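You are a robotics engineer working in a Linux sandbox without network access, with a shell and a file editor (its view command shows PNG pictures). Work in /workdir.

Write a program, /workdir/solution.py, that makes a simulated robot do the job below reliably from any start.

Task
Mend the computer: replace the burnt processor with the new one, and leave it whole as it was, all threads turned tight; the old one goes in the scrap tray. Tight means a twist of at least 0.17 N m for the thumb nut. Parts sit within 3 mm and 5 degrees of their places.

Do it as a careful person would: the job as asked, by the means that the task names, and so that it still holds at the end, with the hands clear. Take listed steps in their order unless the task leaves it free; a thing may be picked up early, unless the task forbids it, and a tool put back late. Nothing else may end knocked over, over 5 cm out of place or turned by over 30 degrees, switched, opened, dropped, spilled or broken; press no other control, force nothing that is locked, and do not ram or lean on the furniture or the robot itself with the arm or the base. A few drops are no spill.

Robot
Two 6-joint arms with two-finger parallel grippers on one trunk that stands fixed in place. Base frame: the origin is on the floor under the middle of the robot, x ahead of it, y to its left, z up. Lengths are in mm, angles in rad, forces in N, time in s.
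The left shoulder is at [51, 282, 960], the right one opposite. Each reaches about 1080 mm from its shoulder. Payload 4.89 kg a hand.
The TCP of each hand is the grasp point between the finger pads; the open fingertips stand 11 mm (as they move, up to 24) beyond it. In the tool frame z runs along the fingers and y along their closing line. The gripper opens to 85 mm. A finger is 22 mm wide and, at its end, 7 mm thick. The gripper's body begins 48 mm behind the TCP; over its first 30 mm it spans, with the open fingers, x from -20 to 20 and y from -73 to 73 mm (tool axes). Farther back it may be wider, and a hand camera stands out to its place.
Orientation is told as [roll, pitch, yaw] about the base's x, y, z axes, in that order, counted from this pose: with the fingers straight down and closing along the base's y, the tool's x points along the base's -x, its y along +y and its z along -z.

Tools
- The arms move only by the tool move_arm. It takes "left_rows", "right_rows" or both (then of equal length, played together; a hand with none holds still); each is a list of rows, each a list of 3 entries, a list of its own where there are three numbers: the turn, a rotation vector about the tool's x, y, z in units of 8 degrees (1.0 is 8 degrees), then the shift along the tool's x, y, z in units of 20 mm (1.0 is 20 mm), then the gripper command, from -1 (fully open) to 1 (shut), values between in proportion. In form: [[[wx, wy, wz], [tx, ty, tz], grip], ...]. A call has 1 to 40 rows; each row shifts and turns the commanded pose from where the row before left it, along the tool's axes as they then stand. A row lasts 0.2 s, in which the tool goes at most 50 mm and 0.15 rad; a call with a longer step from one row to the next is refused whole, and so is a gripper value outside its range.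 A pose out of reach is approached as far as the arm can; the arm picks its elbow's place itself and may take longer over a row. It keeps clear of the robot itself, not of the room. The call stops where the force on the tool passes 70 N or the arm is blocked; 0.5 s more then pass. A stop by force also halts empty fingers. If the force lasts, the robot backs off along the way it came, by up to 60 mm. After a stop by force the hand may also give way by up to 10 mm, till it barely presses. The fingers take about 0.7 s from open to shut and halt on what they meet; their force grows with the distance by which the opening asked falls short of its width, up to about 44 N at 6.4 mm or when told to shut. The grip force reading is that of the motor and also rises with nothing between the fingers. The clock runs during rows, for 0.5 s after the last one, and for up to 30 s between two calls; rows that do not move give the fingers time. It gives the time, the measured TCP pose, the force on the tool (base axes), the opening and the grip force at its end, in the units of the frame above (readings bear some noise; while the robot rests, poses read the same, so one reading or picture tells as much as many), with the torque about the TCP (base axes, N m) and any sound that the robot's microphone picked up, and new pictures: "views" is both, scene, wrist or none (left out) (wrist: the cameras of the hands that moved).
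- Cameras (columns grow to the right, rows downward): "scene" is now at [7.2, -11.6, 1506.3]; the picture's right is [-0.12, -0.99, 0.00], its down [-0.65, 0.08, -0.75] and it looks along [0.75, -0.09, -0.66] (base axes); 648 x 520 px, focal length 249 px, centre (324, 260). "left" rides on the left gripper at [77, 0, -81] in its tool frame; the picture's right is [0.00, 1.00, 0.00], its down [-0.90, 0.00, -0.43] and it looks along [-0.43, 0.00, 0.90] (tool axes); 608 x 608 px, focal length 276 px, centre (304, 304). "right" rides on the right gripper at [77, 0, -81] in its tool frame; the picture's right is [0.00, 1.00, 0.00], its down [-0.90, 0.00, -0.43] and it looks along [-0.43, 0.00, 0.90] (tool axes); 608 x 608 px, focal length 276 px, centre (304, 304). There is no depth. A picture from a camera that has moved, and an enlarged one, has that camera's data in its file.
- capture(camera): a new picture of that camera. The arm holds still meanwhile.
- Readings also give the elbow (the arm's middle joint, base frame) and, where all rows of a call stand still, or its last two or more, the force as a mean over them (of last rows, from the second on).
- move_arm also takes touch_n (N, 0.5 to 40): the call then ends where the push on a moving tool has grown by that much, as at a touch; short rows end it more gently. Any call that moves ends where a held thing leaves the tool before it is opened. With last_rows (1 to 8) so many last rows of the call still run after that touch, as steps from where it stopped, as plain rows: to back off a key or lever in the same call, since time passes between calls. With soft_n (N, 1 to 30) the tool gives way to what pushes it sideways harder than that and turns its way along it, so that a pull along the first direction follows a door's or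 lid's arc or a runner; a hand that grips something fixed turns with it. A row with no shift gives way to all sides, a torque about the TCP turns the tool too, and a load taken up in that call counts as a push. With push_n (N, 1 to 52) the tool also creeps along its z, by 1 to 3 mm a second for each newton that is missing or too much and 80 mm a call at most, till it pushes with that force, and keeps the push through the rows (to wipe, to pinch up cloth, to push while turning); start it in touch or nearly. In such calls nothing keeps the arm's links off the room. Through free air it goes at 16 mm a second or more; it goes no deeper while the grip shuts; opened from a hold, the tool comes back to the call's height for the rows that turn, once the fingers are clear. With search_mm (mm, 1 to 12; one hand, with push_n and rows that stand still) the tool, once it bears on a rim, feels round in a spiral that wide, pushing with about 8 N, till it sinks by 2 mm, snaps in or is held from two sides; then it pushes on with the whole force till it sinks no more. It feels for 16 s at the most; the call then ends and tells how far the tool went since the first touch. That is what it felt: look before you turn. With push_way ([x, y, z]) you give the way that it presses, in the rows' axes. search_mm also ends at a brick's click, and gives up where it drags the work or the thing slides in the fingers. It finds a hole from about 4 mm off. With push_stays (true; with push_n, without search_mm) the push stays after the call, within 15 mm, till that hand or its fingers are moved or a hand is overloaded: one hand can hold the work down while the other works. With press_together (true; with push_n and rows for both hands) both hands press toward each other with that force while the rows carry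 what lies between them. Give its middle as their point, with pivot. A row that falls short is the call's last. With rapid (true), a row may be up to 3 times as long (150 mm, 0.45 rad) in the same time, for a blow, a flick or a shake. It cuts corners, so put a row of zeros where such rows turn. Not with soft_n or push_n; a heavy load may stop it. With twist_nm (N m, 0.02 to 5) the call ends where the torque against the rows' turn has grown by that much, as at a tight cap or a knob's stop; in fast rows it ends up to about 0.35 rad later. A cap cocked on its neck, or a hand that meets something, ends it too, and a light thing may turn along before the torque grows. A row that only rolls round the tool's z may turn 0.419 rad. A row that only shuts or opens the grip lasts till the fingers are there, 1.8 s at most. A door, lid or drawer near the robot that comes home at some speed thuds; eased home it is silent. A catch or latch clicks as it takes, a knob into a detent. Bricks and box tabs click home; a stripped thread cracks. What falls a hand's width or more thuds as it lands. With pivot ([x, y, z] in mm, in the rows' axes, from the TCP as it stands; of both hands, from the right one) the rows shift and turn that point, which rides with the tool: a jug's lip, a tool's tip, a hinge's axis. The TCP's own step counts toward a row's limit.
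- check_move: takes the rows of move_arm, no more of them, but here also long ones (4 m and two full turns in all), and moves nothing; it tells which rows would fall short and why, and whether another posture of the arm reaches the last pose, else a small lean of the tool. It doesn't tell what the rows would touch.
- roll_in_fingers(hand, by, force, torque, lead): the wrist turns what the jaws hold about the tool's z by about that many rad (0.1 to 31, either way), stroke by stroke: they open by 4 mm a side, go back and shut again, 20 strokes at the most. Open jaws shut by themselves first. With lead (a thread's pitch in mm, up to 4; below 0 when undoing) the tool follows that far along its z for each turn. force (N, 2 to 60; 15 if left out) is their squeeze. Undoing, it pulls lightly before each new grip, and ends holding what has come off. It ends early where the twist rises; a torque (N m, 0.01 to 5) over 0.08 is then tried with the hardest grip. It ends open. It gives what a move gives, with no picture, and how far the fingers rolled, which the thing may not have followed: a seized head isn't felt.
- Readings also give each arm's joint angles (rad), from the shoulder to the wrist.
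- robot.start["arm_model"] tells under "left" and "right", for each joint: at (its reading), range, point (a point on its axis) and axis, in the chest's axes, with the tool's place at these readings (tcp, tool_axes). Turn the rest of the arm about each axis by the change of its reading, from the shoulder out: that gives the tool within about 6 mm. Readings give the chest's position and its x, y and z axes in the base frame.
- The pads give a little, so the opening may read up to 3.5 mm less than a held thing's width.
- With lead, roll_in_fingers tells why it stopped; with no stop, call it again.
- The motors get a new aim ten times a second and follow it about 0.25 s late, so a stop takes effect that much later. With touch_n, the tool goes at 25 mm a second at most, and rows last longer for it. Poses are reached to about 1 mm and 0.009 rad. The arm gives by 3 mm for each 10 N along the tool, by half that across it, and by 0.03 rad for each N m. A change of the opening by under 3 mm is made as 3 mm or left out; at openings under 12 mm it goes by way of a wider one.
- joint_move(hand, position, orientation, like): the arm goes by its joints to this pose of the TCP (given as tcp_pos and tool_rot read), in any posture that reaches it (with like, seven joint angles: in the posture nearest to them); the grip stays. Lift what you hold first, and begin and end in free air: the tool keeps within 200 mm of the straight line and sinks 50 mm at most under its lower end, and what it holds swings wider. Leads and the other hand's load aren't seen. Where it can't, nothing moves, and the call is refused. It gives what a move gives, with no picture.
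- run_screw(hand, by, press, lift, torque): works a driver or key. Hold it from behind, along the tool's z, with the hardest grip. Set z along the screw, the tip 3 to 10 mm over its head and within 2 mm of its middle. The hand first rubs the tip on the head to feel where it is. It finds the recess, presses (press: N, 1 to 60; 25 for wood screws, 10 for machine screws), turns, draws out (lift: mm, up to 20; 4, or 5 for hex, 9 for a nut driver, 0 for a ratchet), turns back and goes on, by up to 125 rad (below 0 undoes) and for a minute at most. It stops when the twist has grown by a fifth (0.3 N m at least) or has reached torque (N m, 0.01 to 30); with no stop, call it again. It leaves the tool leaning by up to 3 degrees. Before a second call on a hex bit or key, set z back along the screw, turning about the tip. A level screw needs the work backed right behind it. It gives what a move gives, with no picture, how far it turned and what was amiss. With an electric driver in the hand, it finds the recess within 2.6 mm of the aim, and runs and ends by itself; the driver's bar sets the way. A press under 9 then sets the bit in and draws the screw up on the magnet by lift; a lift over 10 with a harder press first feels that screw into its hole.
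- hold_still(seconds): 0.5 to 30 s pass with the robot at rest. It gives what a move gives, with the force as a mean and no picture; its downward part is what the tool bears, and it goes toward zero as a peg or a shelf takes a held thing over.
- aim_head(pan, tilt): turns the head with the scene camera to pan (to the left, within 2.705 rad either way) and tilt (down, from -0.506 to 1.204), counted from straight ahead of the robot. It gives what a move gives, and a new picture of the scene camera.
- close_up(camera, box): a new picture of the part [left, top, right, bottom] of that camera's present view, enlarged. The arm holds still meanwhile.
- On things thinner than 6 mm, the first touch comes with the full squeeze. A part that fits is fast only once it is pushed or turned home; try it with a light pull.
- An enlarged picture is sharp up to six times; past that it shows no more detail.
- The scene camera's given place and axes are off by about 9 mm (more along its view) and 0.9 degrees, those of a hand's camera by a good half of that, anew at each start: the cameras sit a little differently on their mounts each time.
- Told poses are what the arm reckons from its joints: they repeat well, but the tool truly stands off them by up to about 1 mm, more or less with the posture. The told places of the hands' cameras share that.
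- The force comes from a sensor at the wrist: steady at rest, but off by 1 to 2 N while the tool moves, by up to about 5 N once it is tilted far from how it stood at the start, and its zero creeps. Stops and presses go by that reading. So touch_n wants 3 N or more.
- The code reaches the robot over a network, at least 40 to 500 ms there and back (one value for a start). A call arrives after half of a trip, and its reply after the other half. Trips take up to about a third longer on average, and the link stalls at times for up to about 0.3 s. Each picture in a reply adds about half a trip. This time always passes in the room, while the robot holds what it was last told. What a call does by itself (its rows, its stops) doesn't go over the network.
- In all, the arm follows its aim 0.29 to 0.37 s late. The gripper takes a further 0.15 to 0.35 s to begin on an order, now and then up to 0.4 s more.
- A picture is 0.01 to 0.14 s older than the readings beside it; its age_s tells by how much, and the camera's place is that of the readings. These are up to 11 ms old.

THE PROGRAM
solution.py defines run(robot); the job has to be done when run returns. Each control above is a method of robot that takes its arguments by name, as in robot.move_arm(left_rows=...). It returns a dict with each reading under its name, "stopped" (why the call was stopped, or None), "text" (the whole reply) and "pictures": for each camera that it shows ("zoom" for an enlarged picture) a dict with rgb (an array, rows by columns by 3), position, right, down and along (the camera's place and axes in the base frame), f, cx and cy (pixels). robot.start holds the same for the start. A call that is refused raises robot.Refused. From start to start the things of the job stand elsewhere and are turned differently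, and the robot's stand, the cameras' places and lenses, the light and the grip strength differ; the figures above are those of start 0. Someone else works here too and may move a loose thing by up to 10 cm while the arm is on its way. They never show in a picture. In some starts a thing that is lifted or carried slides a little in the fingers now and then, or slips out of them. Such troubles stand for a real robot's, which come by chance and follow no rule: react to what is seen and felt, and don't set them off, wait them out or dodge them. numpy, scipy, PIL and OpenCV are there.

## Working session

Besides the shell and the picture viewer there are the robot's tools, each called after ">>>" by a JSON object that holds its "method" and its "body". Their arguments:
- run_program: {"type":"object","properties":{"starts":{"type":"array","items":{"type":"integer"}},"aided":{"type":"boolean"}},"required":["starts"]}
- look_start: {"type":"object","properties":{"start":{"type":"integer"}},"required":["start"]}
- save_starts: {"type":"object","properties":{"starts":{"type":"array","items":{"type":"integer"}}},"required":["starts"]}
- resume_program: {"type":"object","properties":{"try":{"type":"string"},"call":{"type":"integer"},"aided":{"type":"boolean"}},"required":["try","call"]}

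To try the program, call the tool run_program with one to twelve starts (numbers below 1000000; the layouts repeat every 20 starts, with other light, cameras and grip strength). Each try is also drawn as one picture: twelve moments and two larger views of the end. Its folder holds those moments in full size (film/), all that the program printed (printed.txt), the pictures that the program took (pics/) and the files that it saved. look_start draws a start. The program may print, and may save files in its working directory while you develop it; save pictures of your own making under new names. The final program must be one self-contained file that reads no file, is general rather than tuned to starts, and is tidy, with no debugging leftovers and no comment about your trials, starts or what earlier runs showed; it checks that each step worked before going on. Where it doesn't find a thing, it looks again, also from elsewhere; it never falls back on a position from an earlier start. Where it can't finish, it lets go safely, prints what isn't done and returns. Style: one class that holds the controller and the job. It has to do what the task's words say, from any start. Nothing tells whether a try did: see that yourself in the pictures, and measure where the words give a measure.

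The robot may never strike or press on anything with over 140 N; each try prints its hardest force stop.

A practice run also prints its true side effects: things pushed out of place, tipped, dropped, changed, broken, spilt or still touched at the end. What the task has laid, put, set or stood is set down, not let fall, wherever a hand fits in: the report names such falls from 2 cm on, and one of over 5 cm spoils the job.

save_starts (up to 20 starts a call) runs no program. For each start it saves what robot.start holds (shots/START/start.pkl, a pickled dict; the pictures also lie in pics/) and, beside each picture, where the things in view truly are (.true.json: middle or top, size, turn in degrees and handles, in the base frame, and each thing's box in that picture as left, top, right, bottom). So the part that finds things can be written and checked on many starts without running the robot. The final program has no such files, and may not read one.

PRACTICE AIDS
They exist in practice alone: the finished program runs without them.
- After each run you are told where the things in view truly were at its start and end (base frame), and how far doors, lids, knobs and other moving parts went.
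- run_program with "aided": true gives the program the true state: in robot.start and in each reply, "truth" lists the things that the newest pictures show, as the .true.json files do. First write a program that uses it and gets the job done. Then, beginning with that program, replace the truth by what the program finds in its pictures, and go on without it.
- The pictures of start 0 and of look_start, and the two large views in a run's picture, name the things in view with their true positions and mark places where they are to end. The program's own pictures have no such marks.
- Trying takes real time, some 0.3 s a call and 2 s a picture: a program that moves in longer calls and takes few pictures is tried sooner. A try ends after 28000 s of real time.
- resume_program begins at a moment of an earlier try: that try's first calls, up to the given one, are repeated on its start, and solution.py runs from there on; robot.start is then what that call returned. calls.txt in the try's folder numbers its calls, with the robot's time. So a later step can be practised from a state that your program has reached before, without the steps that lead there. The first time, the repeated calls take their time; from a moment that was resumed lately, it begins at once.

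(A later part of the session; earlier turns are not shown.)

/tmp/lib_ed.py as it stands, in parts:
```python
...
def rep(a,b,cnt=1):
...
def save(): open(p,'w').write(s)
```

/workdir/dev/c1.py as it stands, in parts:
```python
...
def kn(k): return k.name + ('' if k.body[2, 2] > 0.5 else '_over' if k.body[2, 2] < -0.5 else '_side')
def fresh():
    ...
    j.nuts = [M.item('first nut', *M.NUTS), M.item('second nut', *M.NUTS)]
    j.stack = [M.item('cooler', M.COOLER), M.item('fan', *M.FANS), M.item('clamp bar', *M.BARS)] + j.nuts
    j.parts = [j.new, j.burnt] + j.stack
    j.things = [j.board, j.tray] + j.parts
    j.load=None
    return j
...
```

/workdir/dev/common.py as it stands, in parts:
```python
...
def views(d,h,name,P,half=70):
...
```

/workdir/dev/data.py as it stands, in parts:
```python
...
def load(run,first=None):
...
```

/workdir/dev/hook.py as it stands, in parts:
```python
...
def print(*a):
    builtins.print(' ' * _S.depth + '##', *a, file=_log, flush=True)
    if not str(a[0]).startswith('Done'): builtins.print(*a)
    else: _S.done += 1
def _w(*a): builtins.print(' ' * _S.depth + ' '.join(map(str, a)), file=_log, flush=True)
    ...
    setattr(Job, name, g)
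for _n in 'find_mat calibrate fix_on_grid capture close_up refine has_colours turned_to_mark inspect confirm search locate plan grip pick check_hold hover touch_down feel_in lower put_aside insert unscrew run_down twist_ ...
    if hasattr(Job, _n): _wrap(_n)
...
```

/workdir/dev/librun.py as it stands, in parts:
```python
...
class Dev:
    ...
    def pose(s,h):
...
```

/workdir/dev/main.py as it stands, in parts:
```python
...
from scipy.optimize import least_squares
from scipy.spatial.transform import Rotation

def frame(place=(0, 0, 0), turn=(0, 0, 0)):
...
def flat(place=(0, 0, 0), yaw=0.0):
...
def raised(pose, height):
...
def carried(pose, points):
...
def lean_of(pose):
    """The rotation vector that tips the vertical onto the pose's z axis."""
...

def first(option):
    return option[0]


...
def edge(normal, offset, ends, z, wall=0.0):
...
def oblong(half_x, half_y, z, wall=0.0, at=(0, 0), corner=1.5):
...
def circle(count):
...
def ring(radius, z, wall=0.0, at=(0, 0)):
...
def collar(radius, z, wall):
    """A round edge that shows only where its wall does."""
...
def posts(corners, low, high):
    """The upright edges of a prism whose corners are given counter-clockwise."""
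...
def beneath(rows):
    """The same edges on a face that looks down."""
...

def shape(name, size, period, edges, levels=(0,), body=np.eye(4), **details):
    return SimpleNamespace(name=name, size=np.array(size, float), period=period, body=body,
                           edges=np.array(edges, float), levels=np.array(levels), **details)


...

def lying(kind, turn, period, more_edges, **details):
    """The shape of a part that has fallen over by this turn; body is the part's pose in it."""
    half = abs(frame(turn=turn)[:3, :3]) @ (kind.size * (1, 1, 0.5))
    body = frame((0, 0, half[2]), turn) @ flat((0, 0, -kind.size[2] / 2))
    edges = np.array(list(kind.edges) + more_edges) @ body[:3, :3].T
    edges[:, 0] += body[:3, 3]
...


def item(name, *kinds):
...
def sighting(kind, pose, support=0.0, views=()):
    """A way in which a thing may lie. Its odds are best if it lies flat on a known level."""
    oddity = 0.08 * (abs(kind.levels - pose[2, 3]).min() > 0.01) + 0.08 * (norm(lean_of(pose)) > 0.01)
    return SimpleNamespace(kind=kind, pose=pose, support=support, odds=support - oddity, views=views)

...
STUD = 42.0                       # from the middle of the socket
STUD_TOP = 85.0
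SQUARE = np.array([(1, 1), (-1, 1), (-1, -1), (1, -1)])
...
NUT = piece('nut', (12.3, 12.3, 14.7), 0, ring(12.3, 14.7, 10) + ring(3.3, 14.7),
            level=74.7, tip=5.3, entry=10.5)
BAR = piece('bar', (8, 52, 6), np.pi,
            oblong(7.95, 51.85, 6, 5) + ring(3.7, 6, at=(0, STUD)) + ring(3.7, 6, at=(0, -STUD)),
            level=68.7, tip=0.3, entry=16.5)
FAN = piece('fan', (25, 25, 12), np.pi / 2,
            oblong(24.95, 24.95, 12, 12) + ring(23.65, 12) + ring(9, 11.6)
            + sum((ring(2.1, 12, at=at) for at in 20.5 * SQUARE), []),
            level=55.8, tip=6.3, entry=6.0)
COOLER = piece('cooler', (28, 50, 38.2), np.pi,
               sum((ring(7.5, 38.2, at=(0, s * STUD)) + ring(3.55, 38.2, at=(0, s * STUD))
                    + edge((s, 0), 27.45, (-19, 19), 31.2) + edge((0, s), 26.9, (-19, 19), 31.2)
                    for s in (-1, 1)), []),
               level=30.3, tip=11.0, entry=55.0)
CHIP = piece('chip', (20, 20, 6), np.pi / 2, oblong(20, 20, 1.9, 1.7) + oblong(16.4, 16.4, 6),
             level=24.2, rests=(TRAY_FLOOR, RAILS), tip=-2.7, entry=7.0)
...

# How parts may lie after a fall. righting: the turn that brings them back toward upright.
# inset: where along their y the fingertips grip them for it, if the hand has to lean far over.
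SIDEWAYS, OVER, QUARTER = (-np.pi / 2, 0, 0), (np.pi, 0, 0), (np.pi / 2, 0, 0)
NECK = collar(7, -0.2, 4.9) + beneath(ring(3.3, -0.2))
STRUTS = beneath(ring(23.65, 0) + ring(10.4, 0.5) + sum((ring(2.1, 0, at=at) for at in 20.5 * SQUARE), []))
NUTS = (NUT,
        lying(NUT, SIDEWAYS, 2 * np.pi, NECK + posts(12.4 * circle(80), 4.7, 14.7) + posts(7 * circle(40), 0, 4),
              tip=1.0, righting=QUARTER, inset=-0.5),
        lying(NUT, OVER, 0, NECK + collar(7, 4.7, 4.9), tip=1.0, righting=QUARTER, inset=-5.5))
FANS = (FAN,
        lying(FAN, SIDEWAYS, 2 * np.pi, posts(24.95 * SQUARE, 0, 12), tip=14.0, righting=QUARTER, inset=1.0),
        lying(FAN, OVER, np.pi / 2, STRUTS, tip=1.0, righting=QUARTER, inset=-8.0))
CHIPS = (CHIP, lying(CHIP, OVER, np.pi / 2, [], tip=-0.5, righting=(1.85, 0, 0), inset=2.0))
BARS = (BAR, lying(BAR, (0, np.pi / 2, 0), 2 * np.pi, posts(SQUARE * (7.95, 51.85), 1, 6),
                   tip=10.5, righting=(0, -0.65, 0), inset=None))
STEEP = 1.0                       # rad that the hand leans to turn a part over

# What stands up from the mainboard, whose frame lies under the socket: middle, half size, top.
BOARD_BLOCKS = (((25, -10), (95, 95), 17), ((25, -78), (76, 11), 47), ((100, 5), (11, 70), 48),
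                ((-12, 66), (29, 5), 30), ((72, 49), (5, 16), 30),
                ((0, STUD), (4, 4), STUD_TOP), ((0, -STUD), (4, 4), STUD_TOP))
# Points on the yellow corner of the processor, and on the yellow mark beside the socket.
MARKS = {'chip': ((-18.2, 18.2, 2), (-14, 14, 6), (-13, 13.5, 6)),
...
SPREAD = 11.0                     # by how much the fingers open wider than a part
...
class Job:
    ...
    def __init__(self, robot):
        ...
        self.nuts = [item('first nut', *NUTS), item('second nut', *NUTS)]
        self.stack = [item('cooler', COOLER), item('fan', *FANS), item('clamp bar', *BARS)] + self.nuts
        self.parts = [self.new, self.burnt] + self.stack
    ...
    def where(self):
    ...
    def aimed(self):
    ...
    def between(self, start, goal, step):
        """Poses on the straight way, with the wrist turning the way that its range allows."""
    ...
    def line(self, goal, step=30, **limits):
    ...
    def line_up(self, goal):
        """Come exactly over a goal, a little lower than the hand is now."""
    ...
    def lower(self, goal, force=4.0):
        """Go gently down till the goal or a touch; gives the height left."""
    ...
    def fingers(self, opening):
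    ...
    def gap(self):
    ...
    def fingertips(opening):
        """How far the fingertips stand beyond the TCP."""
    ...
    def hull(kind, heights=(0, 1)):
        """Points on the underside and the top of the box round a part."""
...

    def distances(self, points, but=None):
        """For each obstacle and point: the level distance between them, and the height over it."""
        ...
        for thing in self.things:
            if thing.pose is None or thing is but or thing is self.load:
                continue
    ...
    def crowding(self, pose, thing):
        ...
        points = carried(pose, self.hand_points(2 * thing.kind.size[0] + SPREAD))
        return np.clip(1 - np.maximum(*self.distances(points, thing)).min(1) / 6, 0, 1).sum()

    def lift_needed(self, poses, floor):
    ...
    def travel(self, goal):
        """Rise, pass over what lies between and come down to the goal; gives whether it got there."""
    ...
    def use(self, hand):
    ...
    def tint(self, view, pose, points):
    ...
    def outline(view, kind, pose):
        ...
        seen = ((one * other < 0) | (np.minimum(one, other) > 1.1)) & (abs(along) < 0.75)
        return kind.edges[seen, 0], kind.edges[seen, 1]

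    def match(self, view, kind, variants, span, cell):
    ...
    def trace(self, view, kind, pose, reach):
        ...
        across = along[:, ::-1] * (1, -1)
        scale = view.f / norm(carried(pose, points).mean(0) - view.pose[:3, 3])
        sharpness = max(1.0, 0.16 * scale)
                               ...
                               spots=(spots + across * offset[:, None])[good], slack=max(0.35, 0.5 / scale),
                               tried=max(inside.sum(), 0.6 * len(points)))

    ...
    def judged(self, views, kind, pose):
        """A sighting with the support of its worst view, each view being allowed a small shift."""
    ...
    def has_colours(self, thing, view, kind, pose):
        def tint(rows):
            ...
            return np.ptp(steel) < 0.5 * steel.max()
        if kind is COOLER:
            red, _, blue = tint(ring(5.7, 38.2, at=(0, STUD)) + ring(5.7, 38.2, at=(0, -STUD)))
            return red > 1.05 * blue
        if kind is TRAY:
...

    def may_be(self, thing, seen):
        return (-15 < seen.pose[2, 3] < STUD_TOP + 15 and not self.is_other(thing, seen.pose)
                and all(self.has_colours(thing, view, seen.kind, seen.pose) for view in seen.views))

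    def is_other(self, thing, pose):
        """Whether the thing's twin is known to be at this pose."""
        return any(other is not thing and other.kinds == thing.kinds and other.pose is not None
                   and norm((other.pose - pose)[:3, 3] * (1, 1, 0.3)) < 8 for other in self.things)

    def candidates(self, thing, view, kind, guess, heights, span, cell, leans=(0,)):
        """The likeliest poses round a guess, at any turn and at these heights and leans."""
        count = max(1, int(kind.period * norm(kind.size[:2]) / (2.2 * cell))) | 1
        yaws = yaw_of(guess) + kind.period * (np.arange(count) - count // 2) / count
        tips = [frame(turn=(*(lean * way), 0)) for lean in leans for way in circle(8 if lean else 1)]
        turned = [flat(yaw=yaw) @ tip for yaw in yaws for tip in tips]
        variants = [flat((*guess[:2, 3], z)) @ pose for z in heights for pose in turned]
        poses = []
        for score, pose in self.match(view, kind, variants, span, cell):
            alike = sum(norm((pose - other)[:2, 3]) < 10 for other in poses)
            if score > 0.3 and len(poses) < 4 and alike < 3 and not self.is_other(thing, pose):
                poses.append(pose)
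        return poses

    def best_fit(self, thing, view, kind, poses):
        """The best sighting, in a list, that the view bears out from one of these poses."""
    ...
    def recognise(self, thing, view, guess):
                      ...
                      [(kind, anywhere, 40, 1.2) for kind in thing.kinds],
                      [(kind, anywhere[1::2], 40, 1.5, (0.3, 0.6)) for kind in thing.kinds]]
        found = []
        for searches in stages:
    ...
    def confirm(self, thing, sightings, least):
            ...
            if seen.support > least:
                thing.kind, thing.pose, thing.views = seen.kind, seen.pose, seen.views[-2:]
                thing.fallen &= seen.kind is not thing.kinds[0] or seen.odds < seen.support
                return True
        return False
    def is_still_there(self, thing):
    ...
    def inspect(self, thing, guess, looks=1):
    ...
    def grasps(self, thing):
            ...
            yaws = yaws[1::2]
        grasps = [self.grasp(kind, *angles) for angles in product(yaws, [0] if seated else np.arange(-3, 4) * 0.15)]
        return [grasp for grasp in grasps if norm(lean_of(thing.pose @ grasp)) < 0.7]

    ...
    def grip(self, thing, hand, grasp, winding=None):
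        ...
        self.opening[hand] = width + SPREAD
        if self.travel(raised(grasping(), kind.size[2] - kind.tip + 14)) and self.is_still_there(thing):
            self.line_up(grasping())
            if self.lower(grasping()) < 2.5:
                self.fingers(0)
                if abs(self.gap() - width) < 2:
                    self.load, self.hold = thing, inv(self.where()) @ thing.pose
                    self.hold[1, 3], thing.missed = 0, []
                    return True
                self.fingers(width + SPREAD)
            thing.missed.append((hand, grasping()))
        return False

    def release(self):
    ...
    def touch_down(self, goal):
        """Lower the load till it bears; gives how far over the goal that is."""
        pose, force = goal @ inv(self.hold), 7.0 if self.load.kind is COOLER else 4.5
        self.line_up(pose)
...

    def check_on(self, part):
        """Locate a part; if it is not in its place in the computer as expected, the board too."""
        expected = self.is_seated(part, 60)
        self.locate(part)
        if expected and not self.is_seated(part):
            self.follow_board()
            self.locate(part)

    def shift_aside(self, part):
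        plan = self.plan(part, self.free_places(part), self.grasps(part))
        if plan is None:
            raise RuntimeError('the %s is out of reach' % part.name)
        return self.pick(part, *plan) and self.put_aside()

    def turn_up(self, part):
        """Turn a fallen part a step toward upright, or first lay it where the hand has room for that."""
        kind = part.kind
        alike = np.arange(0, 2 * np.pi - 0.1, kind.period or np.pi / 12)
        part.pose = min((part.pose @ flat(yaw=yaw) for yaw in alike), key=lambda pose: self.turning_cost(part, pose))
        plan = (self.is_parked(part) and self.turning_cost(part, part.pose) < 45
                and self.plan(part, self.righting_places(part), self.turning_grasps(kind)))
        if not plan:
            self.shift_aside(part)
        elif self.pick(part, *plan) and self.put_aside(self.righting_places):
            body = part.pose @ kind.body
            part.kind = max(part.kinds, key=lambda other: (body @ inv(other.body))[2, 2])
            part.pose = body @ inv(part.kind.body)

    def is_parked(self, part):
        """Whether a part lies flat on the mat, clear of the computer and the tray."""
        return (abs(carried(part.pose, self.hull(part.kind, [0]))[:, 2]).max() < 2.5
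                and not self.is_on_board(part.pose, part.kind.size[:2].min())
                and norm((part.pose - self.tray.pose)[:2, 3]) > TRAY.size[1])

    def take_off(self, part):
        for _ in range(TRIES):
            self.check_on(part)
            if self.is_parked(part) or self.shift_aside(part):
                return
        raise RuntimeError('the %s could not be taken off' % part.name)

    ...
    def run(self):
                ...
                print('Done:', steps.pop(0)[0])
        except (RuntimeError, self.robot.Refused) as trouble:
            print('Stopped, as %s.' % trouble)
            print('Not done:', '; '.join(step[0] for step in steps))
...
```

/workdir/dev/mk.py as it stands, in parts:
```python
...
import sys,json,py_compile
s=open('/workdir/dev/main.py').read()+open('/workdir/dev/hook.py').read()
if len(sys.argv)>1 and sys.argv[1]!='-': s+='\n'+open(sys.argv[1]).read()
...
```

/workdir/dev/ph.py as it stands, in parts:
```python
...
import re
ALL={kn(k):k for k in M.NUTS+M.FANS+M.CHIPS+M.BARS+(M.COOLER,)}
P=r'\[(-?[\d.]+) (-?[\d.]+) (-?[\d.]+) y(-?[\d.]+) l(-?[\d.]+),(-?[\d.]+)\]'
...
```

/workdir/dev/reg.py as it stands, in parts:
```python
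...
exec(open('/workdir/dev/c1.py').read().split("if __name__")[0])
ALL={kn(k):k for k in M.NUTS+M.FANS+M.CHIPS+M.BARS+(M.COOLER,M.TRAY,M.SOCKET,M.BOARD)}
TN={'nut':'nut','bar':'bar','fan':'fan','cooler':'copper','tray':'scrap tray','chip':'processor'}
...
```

View /tmp/m.png

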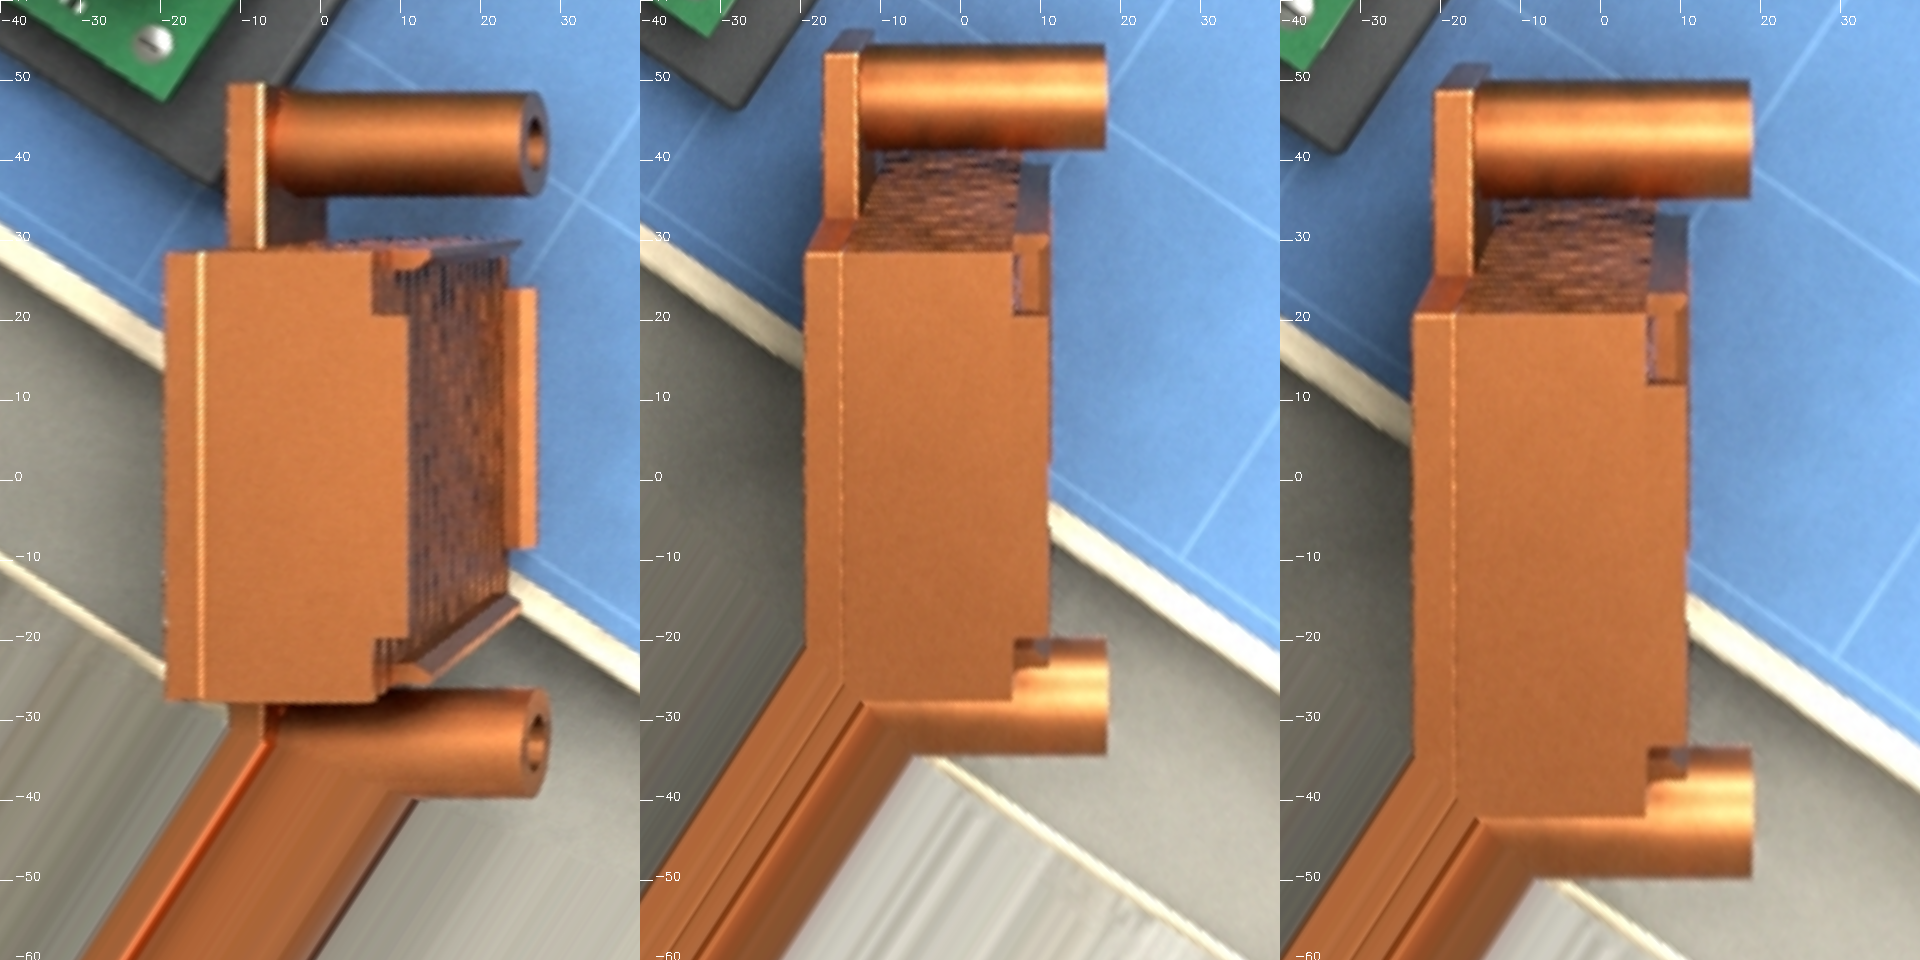

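```bash
cd /workdir; cp dev/main.py dev/main_025.py; cat /tmp/lib_ed.py; python3 - <<'E'
exec(open('/tmp/lib_ed.py').read())
# shapes
rep('''def shape(name, size, period, edges, levels=(0,), body=np.eye(4), **details):
    return SimpleNamespace(name=name, size=np.array(size, float), period=period, body=body,
''','''def shape(name, size, period, edges, levels=(0,), body=np.eye(4), doubt=0.0, **details):
    return SimpleNamespace(name=name, size=np.array(size, float), period=period, body=body, doubt=doubt,
''')
rep('''def lying(kind, turn, period, more_edges, **details):
    """The shape of a part that has fallen over by this turn; body is the part's pose in it."""
    half = abs(frame(turn=turn)[:3, :3]) @ (kind.size * (1, 1, 0.5))
    body = frame((0, 0, half[2]), turn) @ flat((0, 0, -kind.size[2] / 2))
''','''def lying(kind, turn, period, more_edges, thickness=None, **details):
    """The shape of a part that has fallen over by this turn; body is the part's pose in it."""
    upright = np.r_[kind.size[:2], (thickness or kind.size[2]) / 2]
    half = abs(frame(turn=turn)[:3, :3]) @ upright
    body = frame((0, 0, half[2]), turn) @ flat((0, 0, -upright[2]))
''')
rep('''    """A way in which a thing may lie. Its odds are best if it lies flat on a known level."""
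''','''    """A way in which a thing may lie. Its odds are best if it lies flat on a known level."""
    support -= kind.doubt
''')
between("# How parts may lie after a fall.","STEEP = 1.0",'''# How parts may lie after a fall. righting: the turn that brings them back toward upright.
# inset: where along their y the fingertips grip them for it, if the hand has to lean far over.
# doubt: taken off the support of an outline so plain that other things have much of it too.
SIDEWAYS, ROLLED = (-np.pi / 2, 0, 0), (0, np.pi / 2, 0)
OVER, QUARTER = (np.pi, 0, 0), (np.pi / 2, 0, 0)
NECK = collar(7, -0.2, 4.9) + beneath(ring(3.3, -0.2))
KNURL = posts(12.4 * circle(80), 4.7, 14.7) + posts(7 * circle(40), 0, 4)
STRUTS = beneath(ring(23.65, 0) + ring(10.4, 0.5) + sum((ring(2.1, 0, at=at) for at in 20.5 * SQUARE), []))
FLANK = sum((edge((s, 0), 27.8, (-19, 19), 30.5, 30.5) + posts((0, s * STUD) + 7.45 * circle(48), 12, 38)
             for s in (-1, 1)), posts(SQUARE * (27.8, 28.1), 0, 26))
NUTS = (NUT,
        lying(NUT, SIDEWAYS, 2 * np.pi, NECK + KNURL, tip=1.0, righting=QUARTER, inset=-0.5, doubt=0.1),
        lying(NUT, OVER, 0, NECK + collar(7, 4.7, 4.9), tip=1.0, righting=QUARTER, inset=-5.5, doubt=0.05))
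FANS = (FAN,
        lying(FAN, SIDEWAYS, 2 * np.pi, posts(24.95 * SQUARE, 0, 12),
              tip=14.0, righting=QUARTER, inset=1.0, doubt=0.15),
        lying(FAN, OVER, np.pi / 2, STRUTS, tip=1.0, righting=QUARTER, inset=-8.0))
CHIPS = (CHIP, lying(CHIP, OVER, np.pi / 2, [], tip=-0.5, righting=(1.85, 0, 0), inset=2.0, doubt=0.2))
BARS = (BAR, lying(BAR, ROLLED, 2 * np.pi, posts(SQUARE * (7.95, 51.85), 1, 6),
                   tip=10.5, righting=(0, -0.65, 0), inset=None, doubt=0.15))
COOLERS = (COOLER, lying(COOLER, ROLLED, 2 * np.pi, FLANK, 30.5, tip=41.0, righting=(0, -0.75, 0), inset=None))
''')
rep("item('cooler', COOLER)","item('cooler', *COOLERS)")
# crowding
rep('''        return np.clip(1 - np.maximum(*self.distances(points, thing)).min(1) / 6, 0, 1).sum()
''','''        sunk = max(-4 - points[:, 2].min(), 0) / 5
        return np.clip(1 - np.maximum(*self.distances(points, thing)).min(1) / 6, 0, 1).sum() + sunk
''')
rep('''    def distances(self, points, but=None):''','''    def distances(self, points, *but):''')
rep("thing.pose is None or thing is but or thing is self.load","thing.pose is None or any(thing is other for other in (self.load, *but))")
# guards
rep('''        return kind.edges[seen, 0], kind.edges[seen, 1]
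''','''        seen[0] |= not seen.any()
        return kind.edges[seen, 0], kind.edges[seen, 1]
''')
rep("scale = view.f / norm(carried(pose, points).mean(0) - view.pose[:3, 3])","scale = view.f / np.clip(norm(carried(pose, points).mean(0) - view.pose[:3, 3]), 40, 1000)")
rep("tried=max(inside.sum(), 0.6 * len(points)))","tried=max(inside.sum(), 0.6 * len(points), 30))")
# colours
rep('''        if kind is COOLER:
            red, _, blue = tint(ring(5.7, 38.2, at=(0, STUD)) + ring(5.7, 38.2, at=(0, -STUD)))
''','''        if kind.name == 'cooler':
            red, _, blue = tint(ring(5.7, 38.2, at=(0, STUD)) + ring(5.7, 38.2, at=(0, -STUD))
                                if facing > 0.5 else oblong(20, 20, 12))
''')
between("    def may_be(self, thing, seen):","    def candidates(",'''    def may_be(self, thing, seen):
        return (-15 < seen.pose[2, 3] < STUD_TOP + 15 and not self.is_other(thing, seen.kind, seen.pose)
                and not (thing.fallen and len(seen.views) > 1 and self.is_buried(thing, seen))
                and all(self.has_colours(thing, view, seen.kind, seen.pose) for view in seen.views))

    def is_other(self, thing, kind, pose):
        """Whether the thing's twin is known to be at this pose."""
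        return any(other is not thing and other.kinds[0] is thing.kinds[0] and other.pose is not None
                   and norm((middle_of(other.kind, other.pose) - middle_of(kind, pose)) * (1, 1, 0.3)) < 8
                   for other in self.things)

    def is_buried(self, thing, seen):
        """Whether half of the thing would be inside of something solid if it lay so."""
        points = carried(seen.pose, self.hull(seen.kind))
        return (np.maximum(*self.distances(points, thing, self.tray)) < -4).mean(1).max() > 0.45

    @staticmethod
    def flattest(thing, body):
        """Of the shapes and poses that tell how the thing's body lies, those that lean least."""
        turns = np.arange(0, 2 * np.pi - 0.01, thing.kinds[0].period or np.pi / 36)
        return max(((kind, body @ flat(yaw=turn) @ inv(kind.body)) for kind in thing.kinds for turn in turns),
                   key=lambda option: option[1][2, 2].round(6))

''')
rep("and not self.is_other(thing, pose):","and not self.is_other(thing, kind, pose):")
rep('''def first(option):''','''def middle_of(kind, pose):
    return carried(pose, (0, 0, kind.size[2] / 2))


def first(option):''')
rep('''                thing.kind, thing.pose, thing.views = seen.kind, seen.pose, seen.views[-2:]
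                thing.fallen &= seen.kind is not thing.kinds[0] or seen.odds < seen.support
''','''                thing.kind, thing.pose = self.flattest(thing, seen.pose @ seen.kind.body)
                thing.views = seen.views[-2:]
                thing.fallen &= thing.kind is not thing.kinds[0] or seen.odds < seen.support
''')
rep('''            body = part.pose @ kind.body
            part.kind = max(part.kinds, key=lambda other: (body @ inv(other.body))[2, 2])
            part.pose = body @ inv(part.kind.body)
''','''            part.kind, part.pose = self.flattest(part, part.pose @ kind.body)
''')
rep('''                      [(kind, anywhere[1::2], 40, 1.5, (0.3, 0.6)) for kind in thing.kinds]]
''','''                      [(kind, anywhere[1::2], 40, 1.5, (0.3, 0.6)) for kind in thing.kinds],
                      [(kind, anywhere[1:6:2], 40, 1.5, (0.9, 1.2)) for kind in thing.kinds if kind.name == 'chip']]
''')
# grasps
rep('''        grasps = [self.grasp(kind, *angles) for angles in product(yaws, [0] if seated else np.arange(-3, 4) * 0.15)]
''','''        steps = 0 if seated else min(3 + int(norm(lean_of(thing.pose)) / 0.2), 8)
        grasps = [self.grasp(kind, *angles) for angles in product(yaws, 0.15 * np.arange(-steps, steps + 1))]
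''')
rep('''        if self.travel(raised(grasping(), kind.size[2] - kind.tip + 14)) and self.is_still_there(thing):
            self.line_up(grasping())
            if self.lower(grasping()) < 2.5:
                self.fingers(0)
                if abs(self.gap() - width) < 2:
                    self.load, self.hold = thing, inv(self.where()) @ thing.pose
                    self.hold[1, 3], thing.missed = 0, []
                    return True
                self.fingers(width + SPREAD)
            thing.missed.append((hand, grasping()))
        return False
''','''        if self.travel(raised(grasping(), kind.size[2] - kind.tip + 14)):
            if not self.is_still_there(thing) or thing.kind is not kind:
                return False
            self.line_up(grasping())
            if self.lower(grasping()) < 2.5:
                self.fingers(0)
                if abs(self.gap() - width) < 2:
                    self.load, self.hold = thing, inv(self.where()) @ thing.pose
                    self.hold[1, 3], thing.missed = 0, []
                    return True
                self.fingers(width + SPREAD)
        thing.missed.append((hand, grasping()))
        return False
''')
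rep("7.0 if self.load.kind is COOLER else 4.5","7.0 if self.load.kind.name == 'cooler' else 4.5")
between("    def check_on(self, part):","    def turn_up(self, part):",'''    def check_on(self, part):
        """Locate a part, and the board too if the part has left it. Make room where grips have failed."""
        expected = self.is_seated(part, 60)
        self.locate(part)
        if expected and not self.is_seated(part):
            self.follow_board()
            self.locate(part)
        if len(part.missed) in (2, 4, 7, 10) and not self.is_seated(part, 8):
            for other in self.neighbours(part):
                self.locate(other)
                self.shift_aside(other)
            if len(part.missed) > 2:
                self.drag(part)
            self.locate(part)

    def neighbours(self, part):
        """The parked parts that leave no room for a finger beside this one."""
        def footprint(thing):
            return carried(thing.pose, self.hull(thing.kind))[:, :2]

        return [other for other in self.parts if other is not part and self.is_parked(other)
                and cdist(footprint(part), footprint(other)).min() < 20]

    def drag(self, part):
        """Draw a part that the fingers cannot get round toward the open, with their tips on its top."""
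        def room(shift):
            gaps = np.maximum(*self.distances(points + shift, part)).min(1)
            return np.minimum(gaps, 20).sum() - 0.1 * norm(points.mean(0) + shift)

        points = carried(part.pose, self.hull(part.kind))
        top = flat((*points.mean(0)[:2], points[:, 2].max() + self.fingertips(0)))
        options = self.rated(part, top, [flat(yaw=yaw) for yaw in np.arange(8) * np.pi / 4])
        if not options:
            raise RuntimeError('the %s is out of reach' % part.name)
        _, hand, turn = options[0]
        self.use(hand)
        self.fingers(0)
        if self.travel(raised(top @ turn, 14)):
            self.lower(raised(top @ turn, -np.ptp(points[:, 2])))
            self.line(flat(max(np.c_[25 * circle(12), np.zeros(12)], key=room)) @ self.aimed(), 2.5, touch_n=8)
        self.line(raised(self.aimed(), 30))
        self.fingers(85)
        part.fallen = True

    def shift_aside(self, part):
        plan = self.plan(part, self.free_places(part), self.grasps(part))
        if plan is None:
            self.drag(part)
        return plan and self.pick(part, *plan) and self.put_aside()

''')
rep("from scipy.spatial.transform","from scipy.spatial.distance import cdist\nfrom scipy.spatial.transform")
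save()
E
sed -i "s/(M.COOLER,M.TRAY/M.COOLERS+(M.TRAY/; s/M.BARS+M.COOLERS+/M.BARS+M.COOLERS+/" dev/reg.py; sed -i "s/M.item('cooler', M.COOLER)/M.item('cooler', *M.COOLERS)/; s/    j.load=None/    j.load=None; j.stands=[]/" dev/c1.py; sed -i "s/M.BARS+(M.COOLER,)/M.BARS+M.COOLERS/" dev/ph.py; sed -i "s/ turn_up recognise'/ turn_up recognise drag neighbours'/" dev/hook.py; python3 dev/mk.py
```

```text
p='/workdir/dev/main.py'
s=open(p).read()
def rep(a,b,cnt=1):
    global s
    assert s.count(a)==cnt,(s.count(a),a)
    s=s.replace(a,b)
def between(a,b,new):
    global s
    assert s.count(a)==1,(s.count(a),a)
    i=s.index(a); j=s.index(b,i+1)
    s=s[:i]+new+s[j:]
def save(): open(p,'w').write(s)
built
```

```bash
cd /workdir; cat > dev/c4.py <<'E'
exec(open('/workdir/dev/ph.py').read().split("if __name__=='__main__':\n    S")[0])
def test(run,name,ns,guess=None):
    R={r['n']:r for r in recs(run)}
    j=job_at(run,ns[0]); th=thing_of(j,name); th.fallen=True
    it=iter(ns); cur=[None]
    def vantage(*a):
        cur[0]=next(it,None); return cur[0] is not None
    j.vantage=vantage; j.close_up=lambda *a: view(R[cur[0]])
    orec=j.recognise
    def rec_(a,b,c):
        t0=time.time(); r=orec(a,b,c); print('   rec',b.n,'%.0fs'%(time.time()-t0),[(kn(s.kind),tw(s.pose).round(0).tolist(),round(float(s.support),2)) for s in r][:4]); return r
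    j.recognise=rec_
    g=np.array(R[ns[0]]['guess']) if guess is None else M.flat(guess)
    ok=j.inspect(th,M.sighting(th.kinds[0],g),len(ns))
    print(run,name,ns,ok,kn(th.kind),tw(th.pose),flush=True); return j,th
if __name__=='__main__':
    test('025_start31','cooler',(230,232),(-125,-160,20))
    test('025_start20','burnt',(252,254,256,258,261))
    test('025_start20','burnt',(272,274))
    test('025_start32','burnt',(273,275,277,279))
    test('025_start32','burnt',(273,275,277,279),(60,-130,0))
    test('025_start35','fan',(243,245,247))
    test('025_start35','fan',(342,344))
    test('025_start22','second nut',(478,480))
    test('025_start24','first nut',(189,192))
    test('025_start25','second nut',(520,522))
    test('025_start27','burnt',(260,263))
    test('025_start27','burnt',(274,277))
    test('025_start27','first nut',(496,499))
    test('025_start30','first nut',(582,584))
E
python3 dev/c4.py 2>&1 | cut -c1-260
```

```text
   rec 230 1s [('cooler_side', [-140.0, -151.0, 0.0, 0.0, 0.0, -56.0], 0.97)]
   rec 232 1s [('cooler_side', [-140.0, -151.0, 0.0, 0.0, 0.0, -56.0], 0.94), ('cooler_side', [-140.0, -151.0, 0.0, 0.0, 0.0, -56.0], 0.94)]
025_start31 cooler (230, 232) True cooler_side [-140.35 -151.29    0.      0.      0.    -55.85]
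   rec 252 6s [('chip', [-26.0, -67.0, 6.0, 23.0, 9.0, -4.0], 0.64)]
   rec 254 7s [('chip_over', [-9.0, -81.0, 47.0, -75.0, 5.0, 9.0], 0.66)]
   rec 256 7s [('chip', [-17.0, -60.0, 5.0, -68.0, 0.0, 3.0], 1.0), ('chip_over', [-17.0, -64.0, 5.0, -68.0, 0.0, 4.0], 0.8)]
025_start20 burnt (252, 254, 256, 258, 261) True chip [-16.99 -62.78  14.71 -68.78  -0.09  -0.07]
   rec 272 7s [('chip', [-112.0, -196.0, -13.0, 0.0, 0.0, 0.0], 0.73), ('chip', [-112.0, -168.0, 0.0, 0.0, 0.0, 0.0], 0.63), ('chip', [-131.0, -190.0, 77.0, 0.0, 0.0, 0.0], 0.78), ('chip_over', [-134.0, -188.0, 62.0, 0.0, 0.0, 0.0], 0.71)]
   rec 274 2s [('chip', [-109.0, -200.0, 7.0, 0.0, 0.0, 0.0], 0.61), ('chip', [-116.0, -170.0, 81.0, 0.0, 0.0, 0.0], 0.85), ('chip_over', [-118.0, -174.0, 69.0, 0.0, 0.0, 0.0], 0.73)]
025_start20 burnt (272, 274) False chip [  7.48 -78.98  62.88   0.08  -0.23 -37.37]
   rec 273 4s []
   rec 275 4s [('chip_over', [65.0, -180.0, 95.0, 0.0, 0.0, -90.0], 0.69)]
   rec 277 7s []
   rec 279 6s []
025_start32 burnt (273, 275, 277, 279) False chip [  87.51 -174.04   48.01   -0.02   -0.    -82.24]
   rec 273 1s [('chip', [43.0, -114.0, 8.0, 21.0, 13.0, 28.0], 1.0), ('chip_over', [43.0, -113.0, -5.0, 0.0, 0.0, 28.0], 0.66)]
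   rec 275 3s []
025_start32 burnt (273, 275, 277, 279) True chip [  44.02 -114.09   10.27   22.44   11.68   27.69]
   rec 243 5s [('fan_side', [-56.0, 84.0, 0.0, 0.0, 0.0, 180.0], 0.63), ('fan_side', [-40.0, 85.0, -6.0, 0.0, 0.0, 180.0], 0.65)]
   rec 245 8s [('fan_side', [-22.0, 78.0, 2.0, -17.0, -2.0, -180.0], 0.62)]
   rec 247 7s [('fan_side', [-67.0, 86.0, 86.0, -1.0, -14.0, 2.0], 0.62)]
025_start35 fan (243, 245, 247) False fan [-88.06  94.76  80.57  -0.     0.    -0.03]
   rec 342 5s []
   rec 344 5s [('fan_side', [50.0, -67.0, 12.0, -14.0, -26.0, -91.0], 0.66)]
025_start35 fan (342, 344) False fan_side [  4.   -98.29  -2.58 -26.54  -0.08  -0.05]
   rec 478 3s [('nut', [-82.0, 13.0, 75.0, 0.0, 0.0, -174.0], 0.61), ('nut_side', [-46.0, -17.0, 82.0, 0.0, 0.0, 87.0], 0.62), ('nut_over', [-83.0, 17.0, 80.0, 21.0, 3.0, -174.0], 0.63), ('nut', [-85.0, 19.0, 74.0, 18.0, 11.0, -175.0], 0.68)]
   rec 480 4s [('nut', [-84.0, 16.0, 75.0, 0.0, 0.0, 6.0], 0.62), ('nut_side', [-44.0, -9.0, 72.0, -5.0, -19.0, 90.0], 0.73), ('nut_side', [-87.0, -7.0, 98.0, 11.0, -4.0, 86.0], 0.7)]
025_start22 second nut (478, 480) True nut [-82.24   9.47  73.57 -43.42  -4.92   3.94]
   rec 189 3s [('nut_side', [-139.0, -124.0, 85.0, 28.0, -9.0, -90.0], 0.63)]
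   rec 192 3s []
025_start24 first nut (189, 192) False nut [-74.63  60.29  97.02  -0.24   0.08 114.49]
   rec 520 3s [('nut_side', [22.0, -38.0, 90.0, 8.0, 48.0, 3.0], 0.68)]
   rec 522 3s [('nut_side', [42.0, -53.0, 0.0, 0.0, 0.0, -88.0], 0.68), ('nut_side', [34.0, -46.0, 16.0, 0.0, 0.0, -92.0], 0.62), ('nut', [35.0, -45.0, 12.0, -4.0, 41.0, 4.0], 0.63), ('nut_side', [25.0, -41.0, 45.0, 14.0, -9.0, -95.0], 0.77)]
025_start25 second nut (520, 522) False nut_side [-39.04  -6.43   1.6    0.     0.     2.76]
   rec 260 1s [('chip', [-57.0, -10.0, -6.0, 0.0, 0.0, -0.0], 0.87), ('chip_over', [-25.0, -11.0, 0.0, 0.0, 0.0, 9.0], 0.65)]
   rec 263 1s [('chip', [-61.0, 0.0, -7.0, 7.0, -8.0, -1.0], 0.84), ('chip', [-25.0, -7.0, 21.0, 0.0, 20.0, 5.0], 0.97), ('chip_over', [-66.0, -1.0, 16.0, 0.0, 0.0, -0.0], 0.6)]
025_start27 burnt (260, 263) True chip [-25.61  -7.72  22.67  -2.28  22.07   5.39]
   rec 274 2s [('chip', [-26.0, -8.0, 17.0, 0.0, 16.0, 5.0], 0.86), ('chip', [-26.0, -8.0, 17.0, 0.0, 16.0, 5.0], 0.86), ('chip_over', [-27.0, -8.0, 14.0, 5.0, 18.0, 6.0], 0.78), ('chip', [-26.0, -8.0, 20.0, -5.0, 19.0, 6.0], 0.99)]
   rec 277 1s [('chip', [-25.0, -8.0, 24.0, 0.0, 0.0, -1.0], 0.77), ('chip', [-23.0, -5.0, 8.0, 0.0, 0.0, 2.0], 0.72), ('chip_over', [-23.0, -5.0, 4.0, 0.0, 0.0, 1.0], 0.64)]
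025_start27 burnt (274, 277) True chip [-25.37  -7.71  22.33  -2.49  21.79   5.25]
   rec 496 3s [('nut', [-115.0, -169.0, -5.0, 21.0, 5.0, 135.0], 0.62), ('nut_side', [-110.0, -169.0, -4.0, 5.0, -6.0, 135.0], 0.78), ('nut_side', [-110.0, -170.0, -4.0, 5.0, -6.0, 134.0], 0.78), ('nut_side', [-114.0, -166.0, -5.0, 17.0, 7.0, 136.0], 0.82)]
   rec 499 3s []
025_start27 first nut (496, 499) True nut_side [-111.13 -169.59    0.36    4.87   -5.28  134.64]
   rec 582 3s [('nut_side', [-116.0, 150.0, 0.0, 0.0, 0.0, -90.0], 0.67), ('nut_side', [-116.0, 150.0, 0.0, 0.0, 0.0, -90.0], 0.67)]
   rec 584 0s [('nut_side', [-116.0, 150.0, 0.0, 0.0, 0.0, -90.0], 0.86), ('nut_side', [-116.0, 150.0, 0.0, 0.0, 0.0, -90.0], 0.86)]
025_start30 first nut (582, 584) True nut_side [-116.26  150.02    0.      0.      0.    -90.74]
```

```bash
cd /workdir; python3 - <<'E'
exec(open('/workdir/dev/c4.py').read().split("if __name__=='__main__':\n    test")[0])
for n in (478,480):
    r=rec('025_start22',n); print([(np.array(t['centre'])-r['org'],t['tilt']) for t in r['truth'] if 'nut' in t['name']])
j,th=test('025_start22','second nut',(478,480))
print(j.judged(th.views,th.kind,th.pose).support)
sheet([draw(view(rec('025_start22',n)),th.kind,th.pose) for n in (478,480)],2,700)
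E
grep -A14 "truly" runs/025_start22/*.txt | grep -i nut | head
```

```text
[(array([-60.4,  42. ,  82. ]), 0), (array([-83.4,  15. ,  78. ]), 44)]
[(array([-60.4,  42. ,  82. ]), 0), (array([-83.4,  15. ,  78. ]), 44)]
   rec 478 4s [('nut', [-82.0, 13.0, 75.0, 0.0, 0.0, -174.0], 0.61), ('nut_side', [-46.0, -17.0, 82.0, 0.0, 0.0, 87.0], 0.62), ('nut_over', [-83.0, 17.0, 80.0, 21.0, 3.0, -174.0], 0.63), ('nut', [-85.0, 19.0, 74.0, 18.0, 11.0, -175.0], 0.68)]
   rec 480 4s [('nut', [-84.0, 16.0, 75.0, 0.0, 0.0, 6.0], 0.62), ('nut_side', [-44.0, -9.0, 72.0, -5.0, -19.0, 90.0], 0.73), ('nut_side', [-87.0, -7.0, 98.0, 11.0, -4.0, 86.0], 0.7)]
025_start22 second nut (478, 480) True nut [-82.24   9.47  73.57 -43.42  -4.92   3.94]
0.9056603773584906
```

View /tmp/m.png

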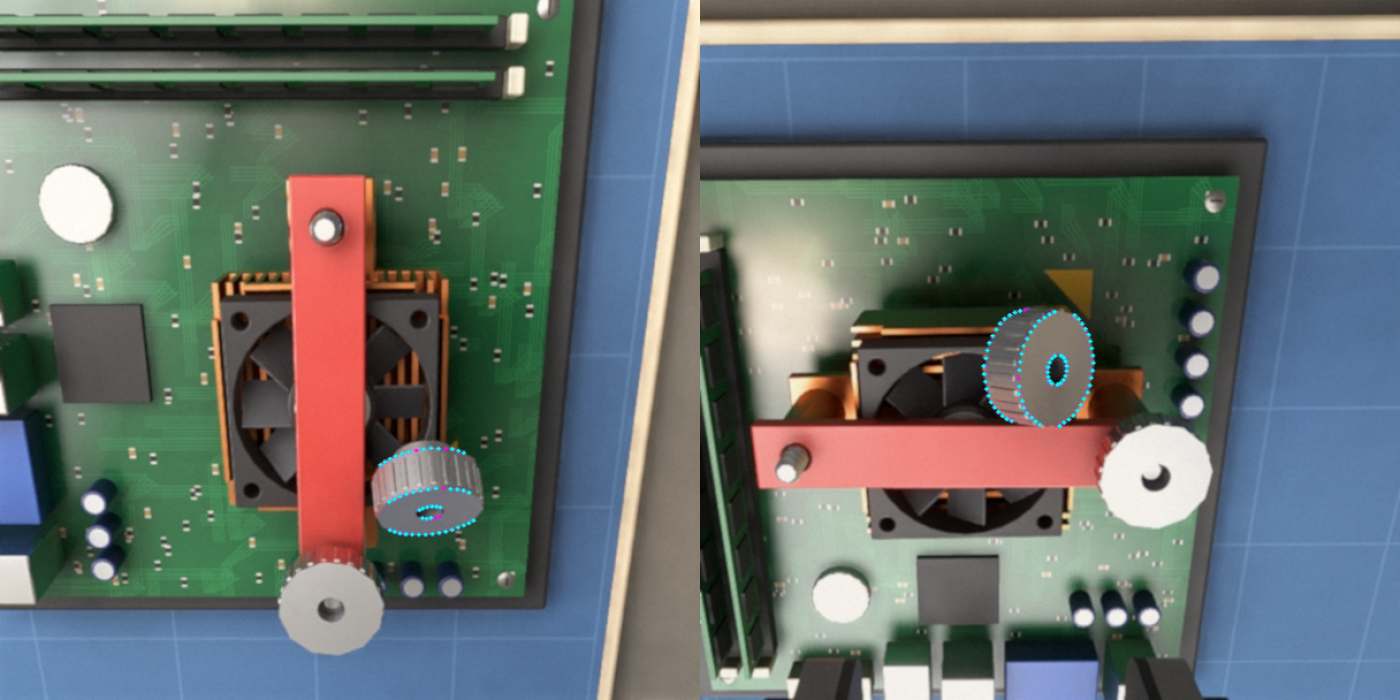

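```bash
cd /workdir; python3 - <<'E'
exec(open('/tmp/lib_ed.py').read())
rep("        except (RuntimeError, self.robot.Refused) as trouble:\n            print('Stopped, as %s.' % trouble)","        except Exception as trouble:\n            print('Stopped:', trouble)")
save()
h=open('/workdir/dev/hook.py').read()
h=h.replace("    if not str(a[0]).startswith('Done')","    if str(a[0]).startswith('Stopped'): _w(_tb.format_exc())\n    if not str(a[0]).startswith('Done')")
open('/workdir/dev/hook.py','w').write(h)
E
timeout 550 python3 dev/reg.py 020_start6 020_start13 2>&1 | cut -c1-250; python3 dev/mk.py dev/drop.py
```

```text
020_start6 {'board': (0.87, np.float64(0.87)), 'chip': (0.87, np.float64(0.935)), 'tray': (0.75, np.float64(0.95)), 'nut': (0.84, np.float64(0.9099999999999999)), 'bar': (0.9, np.float64(0.92)), 'fan': (0.9, np.float64(0.97)), 'cooler': (0.75, np.flo
020_start13 {'board': (0.85, np.float64(0.85)), 'chip': (0.88, np.float64(0.9299999999999999)), 'tray': (0.75, np.float64(0.86)), 'nut': (0.83, np.float64(0.9299999999999999)), 'bar': (0.92, np.float64(0.93)), 'fan': (0.9, np.float64(0.92)), 'cooler'
built
```

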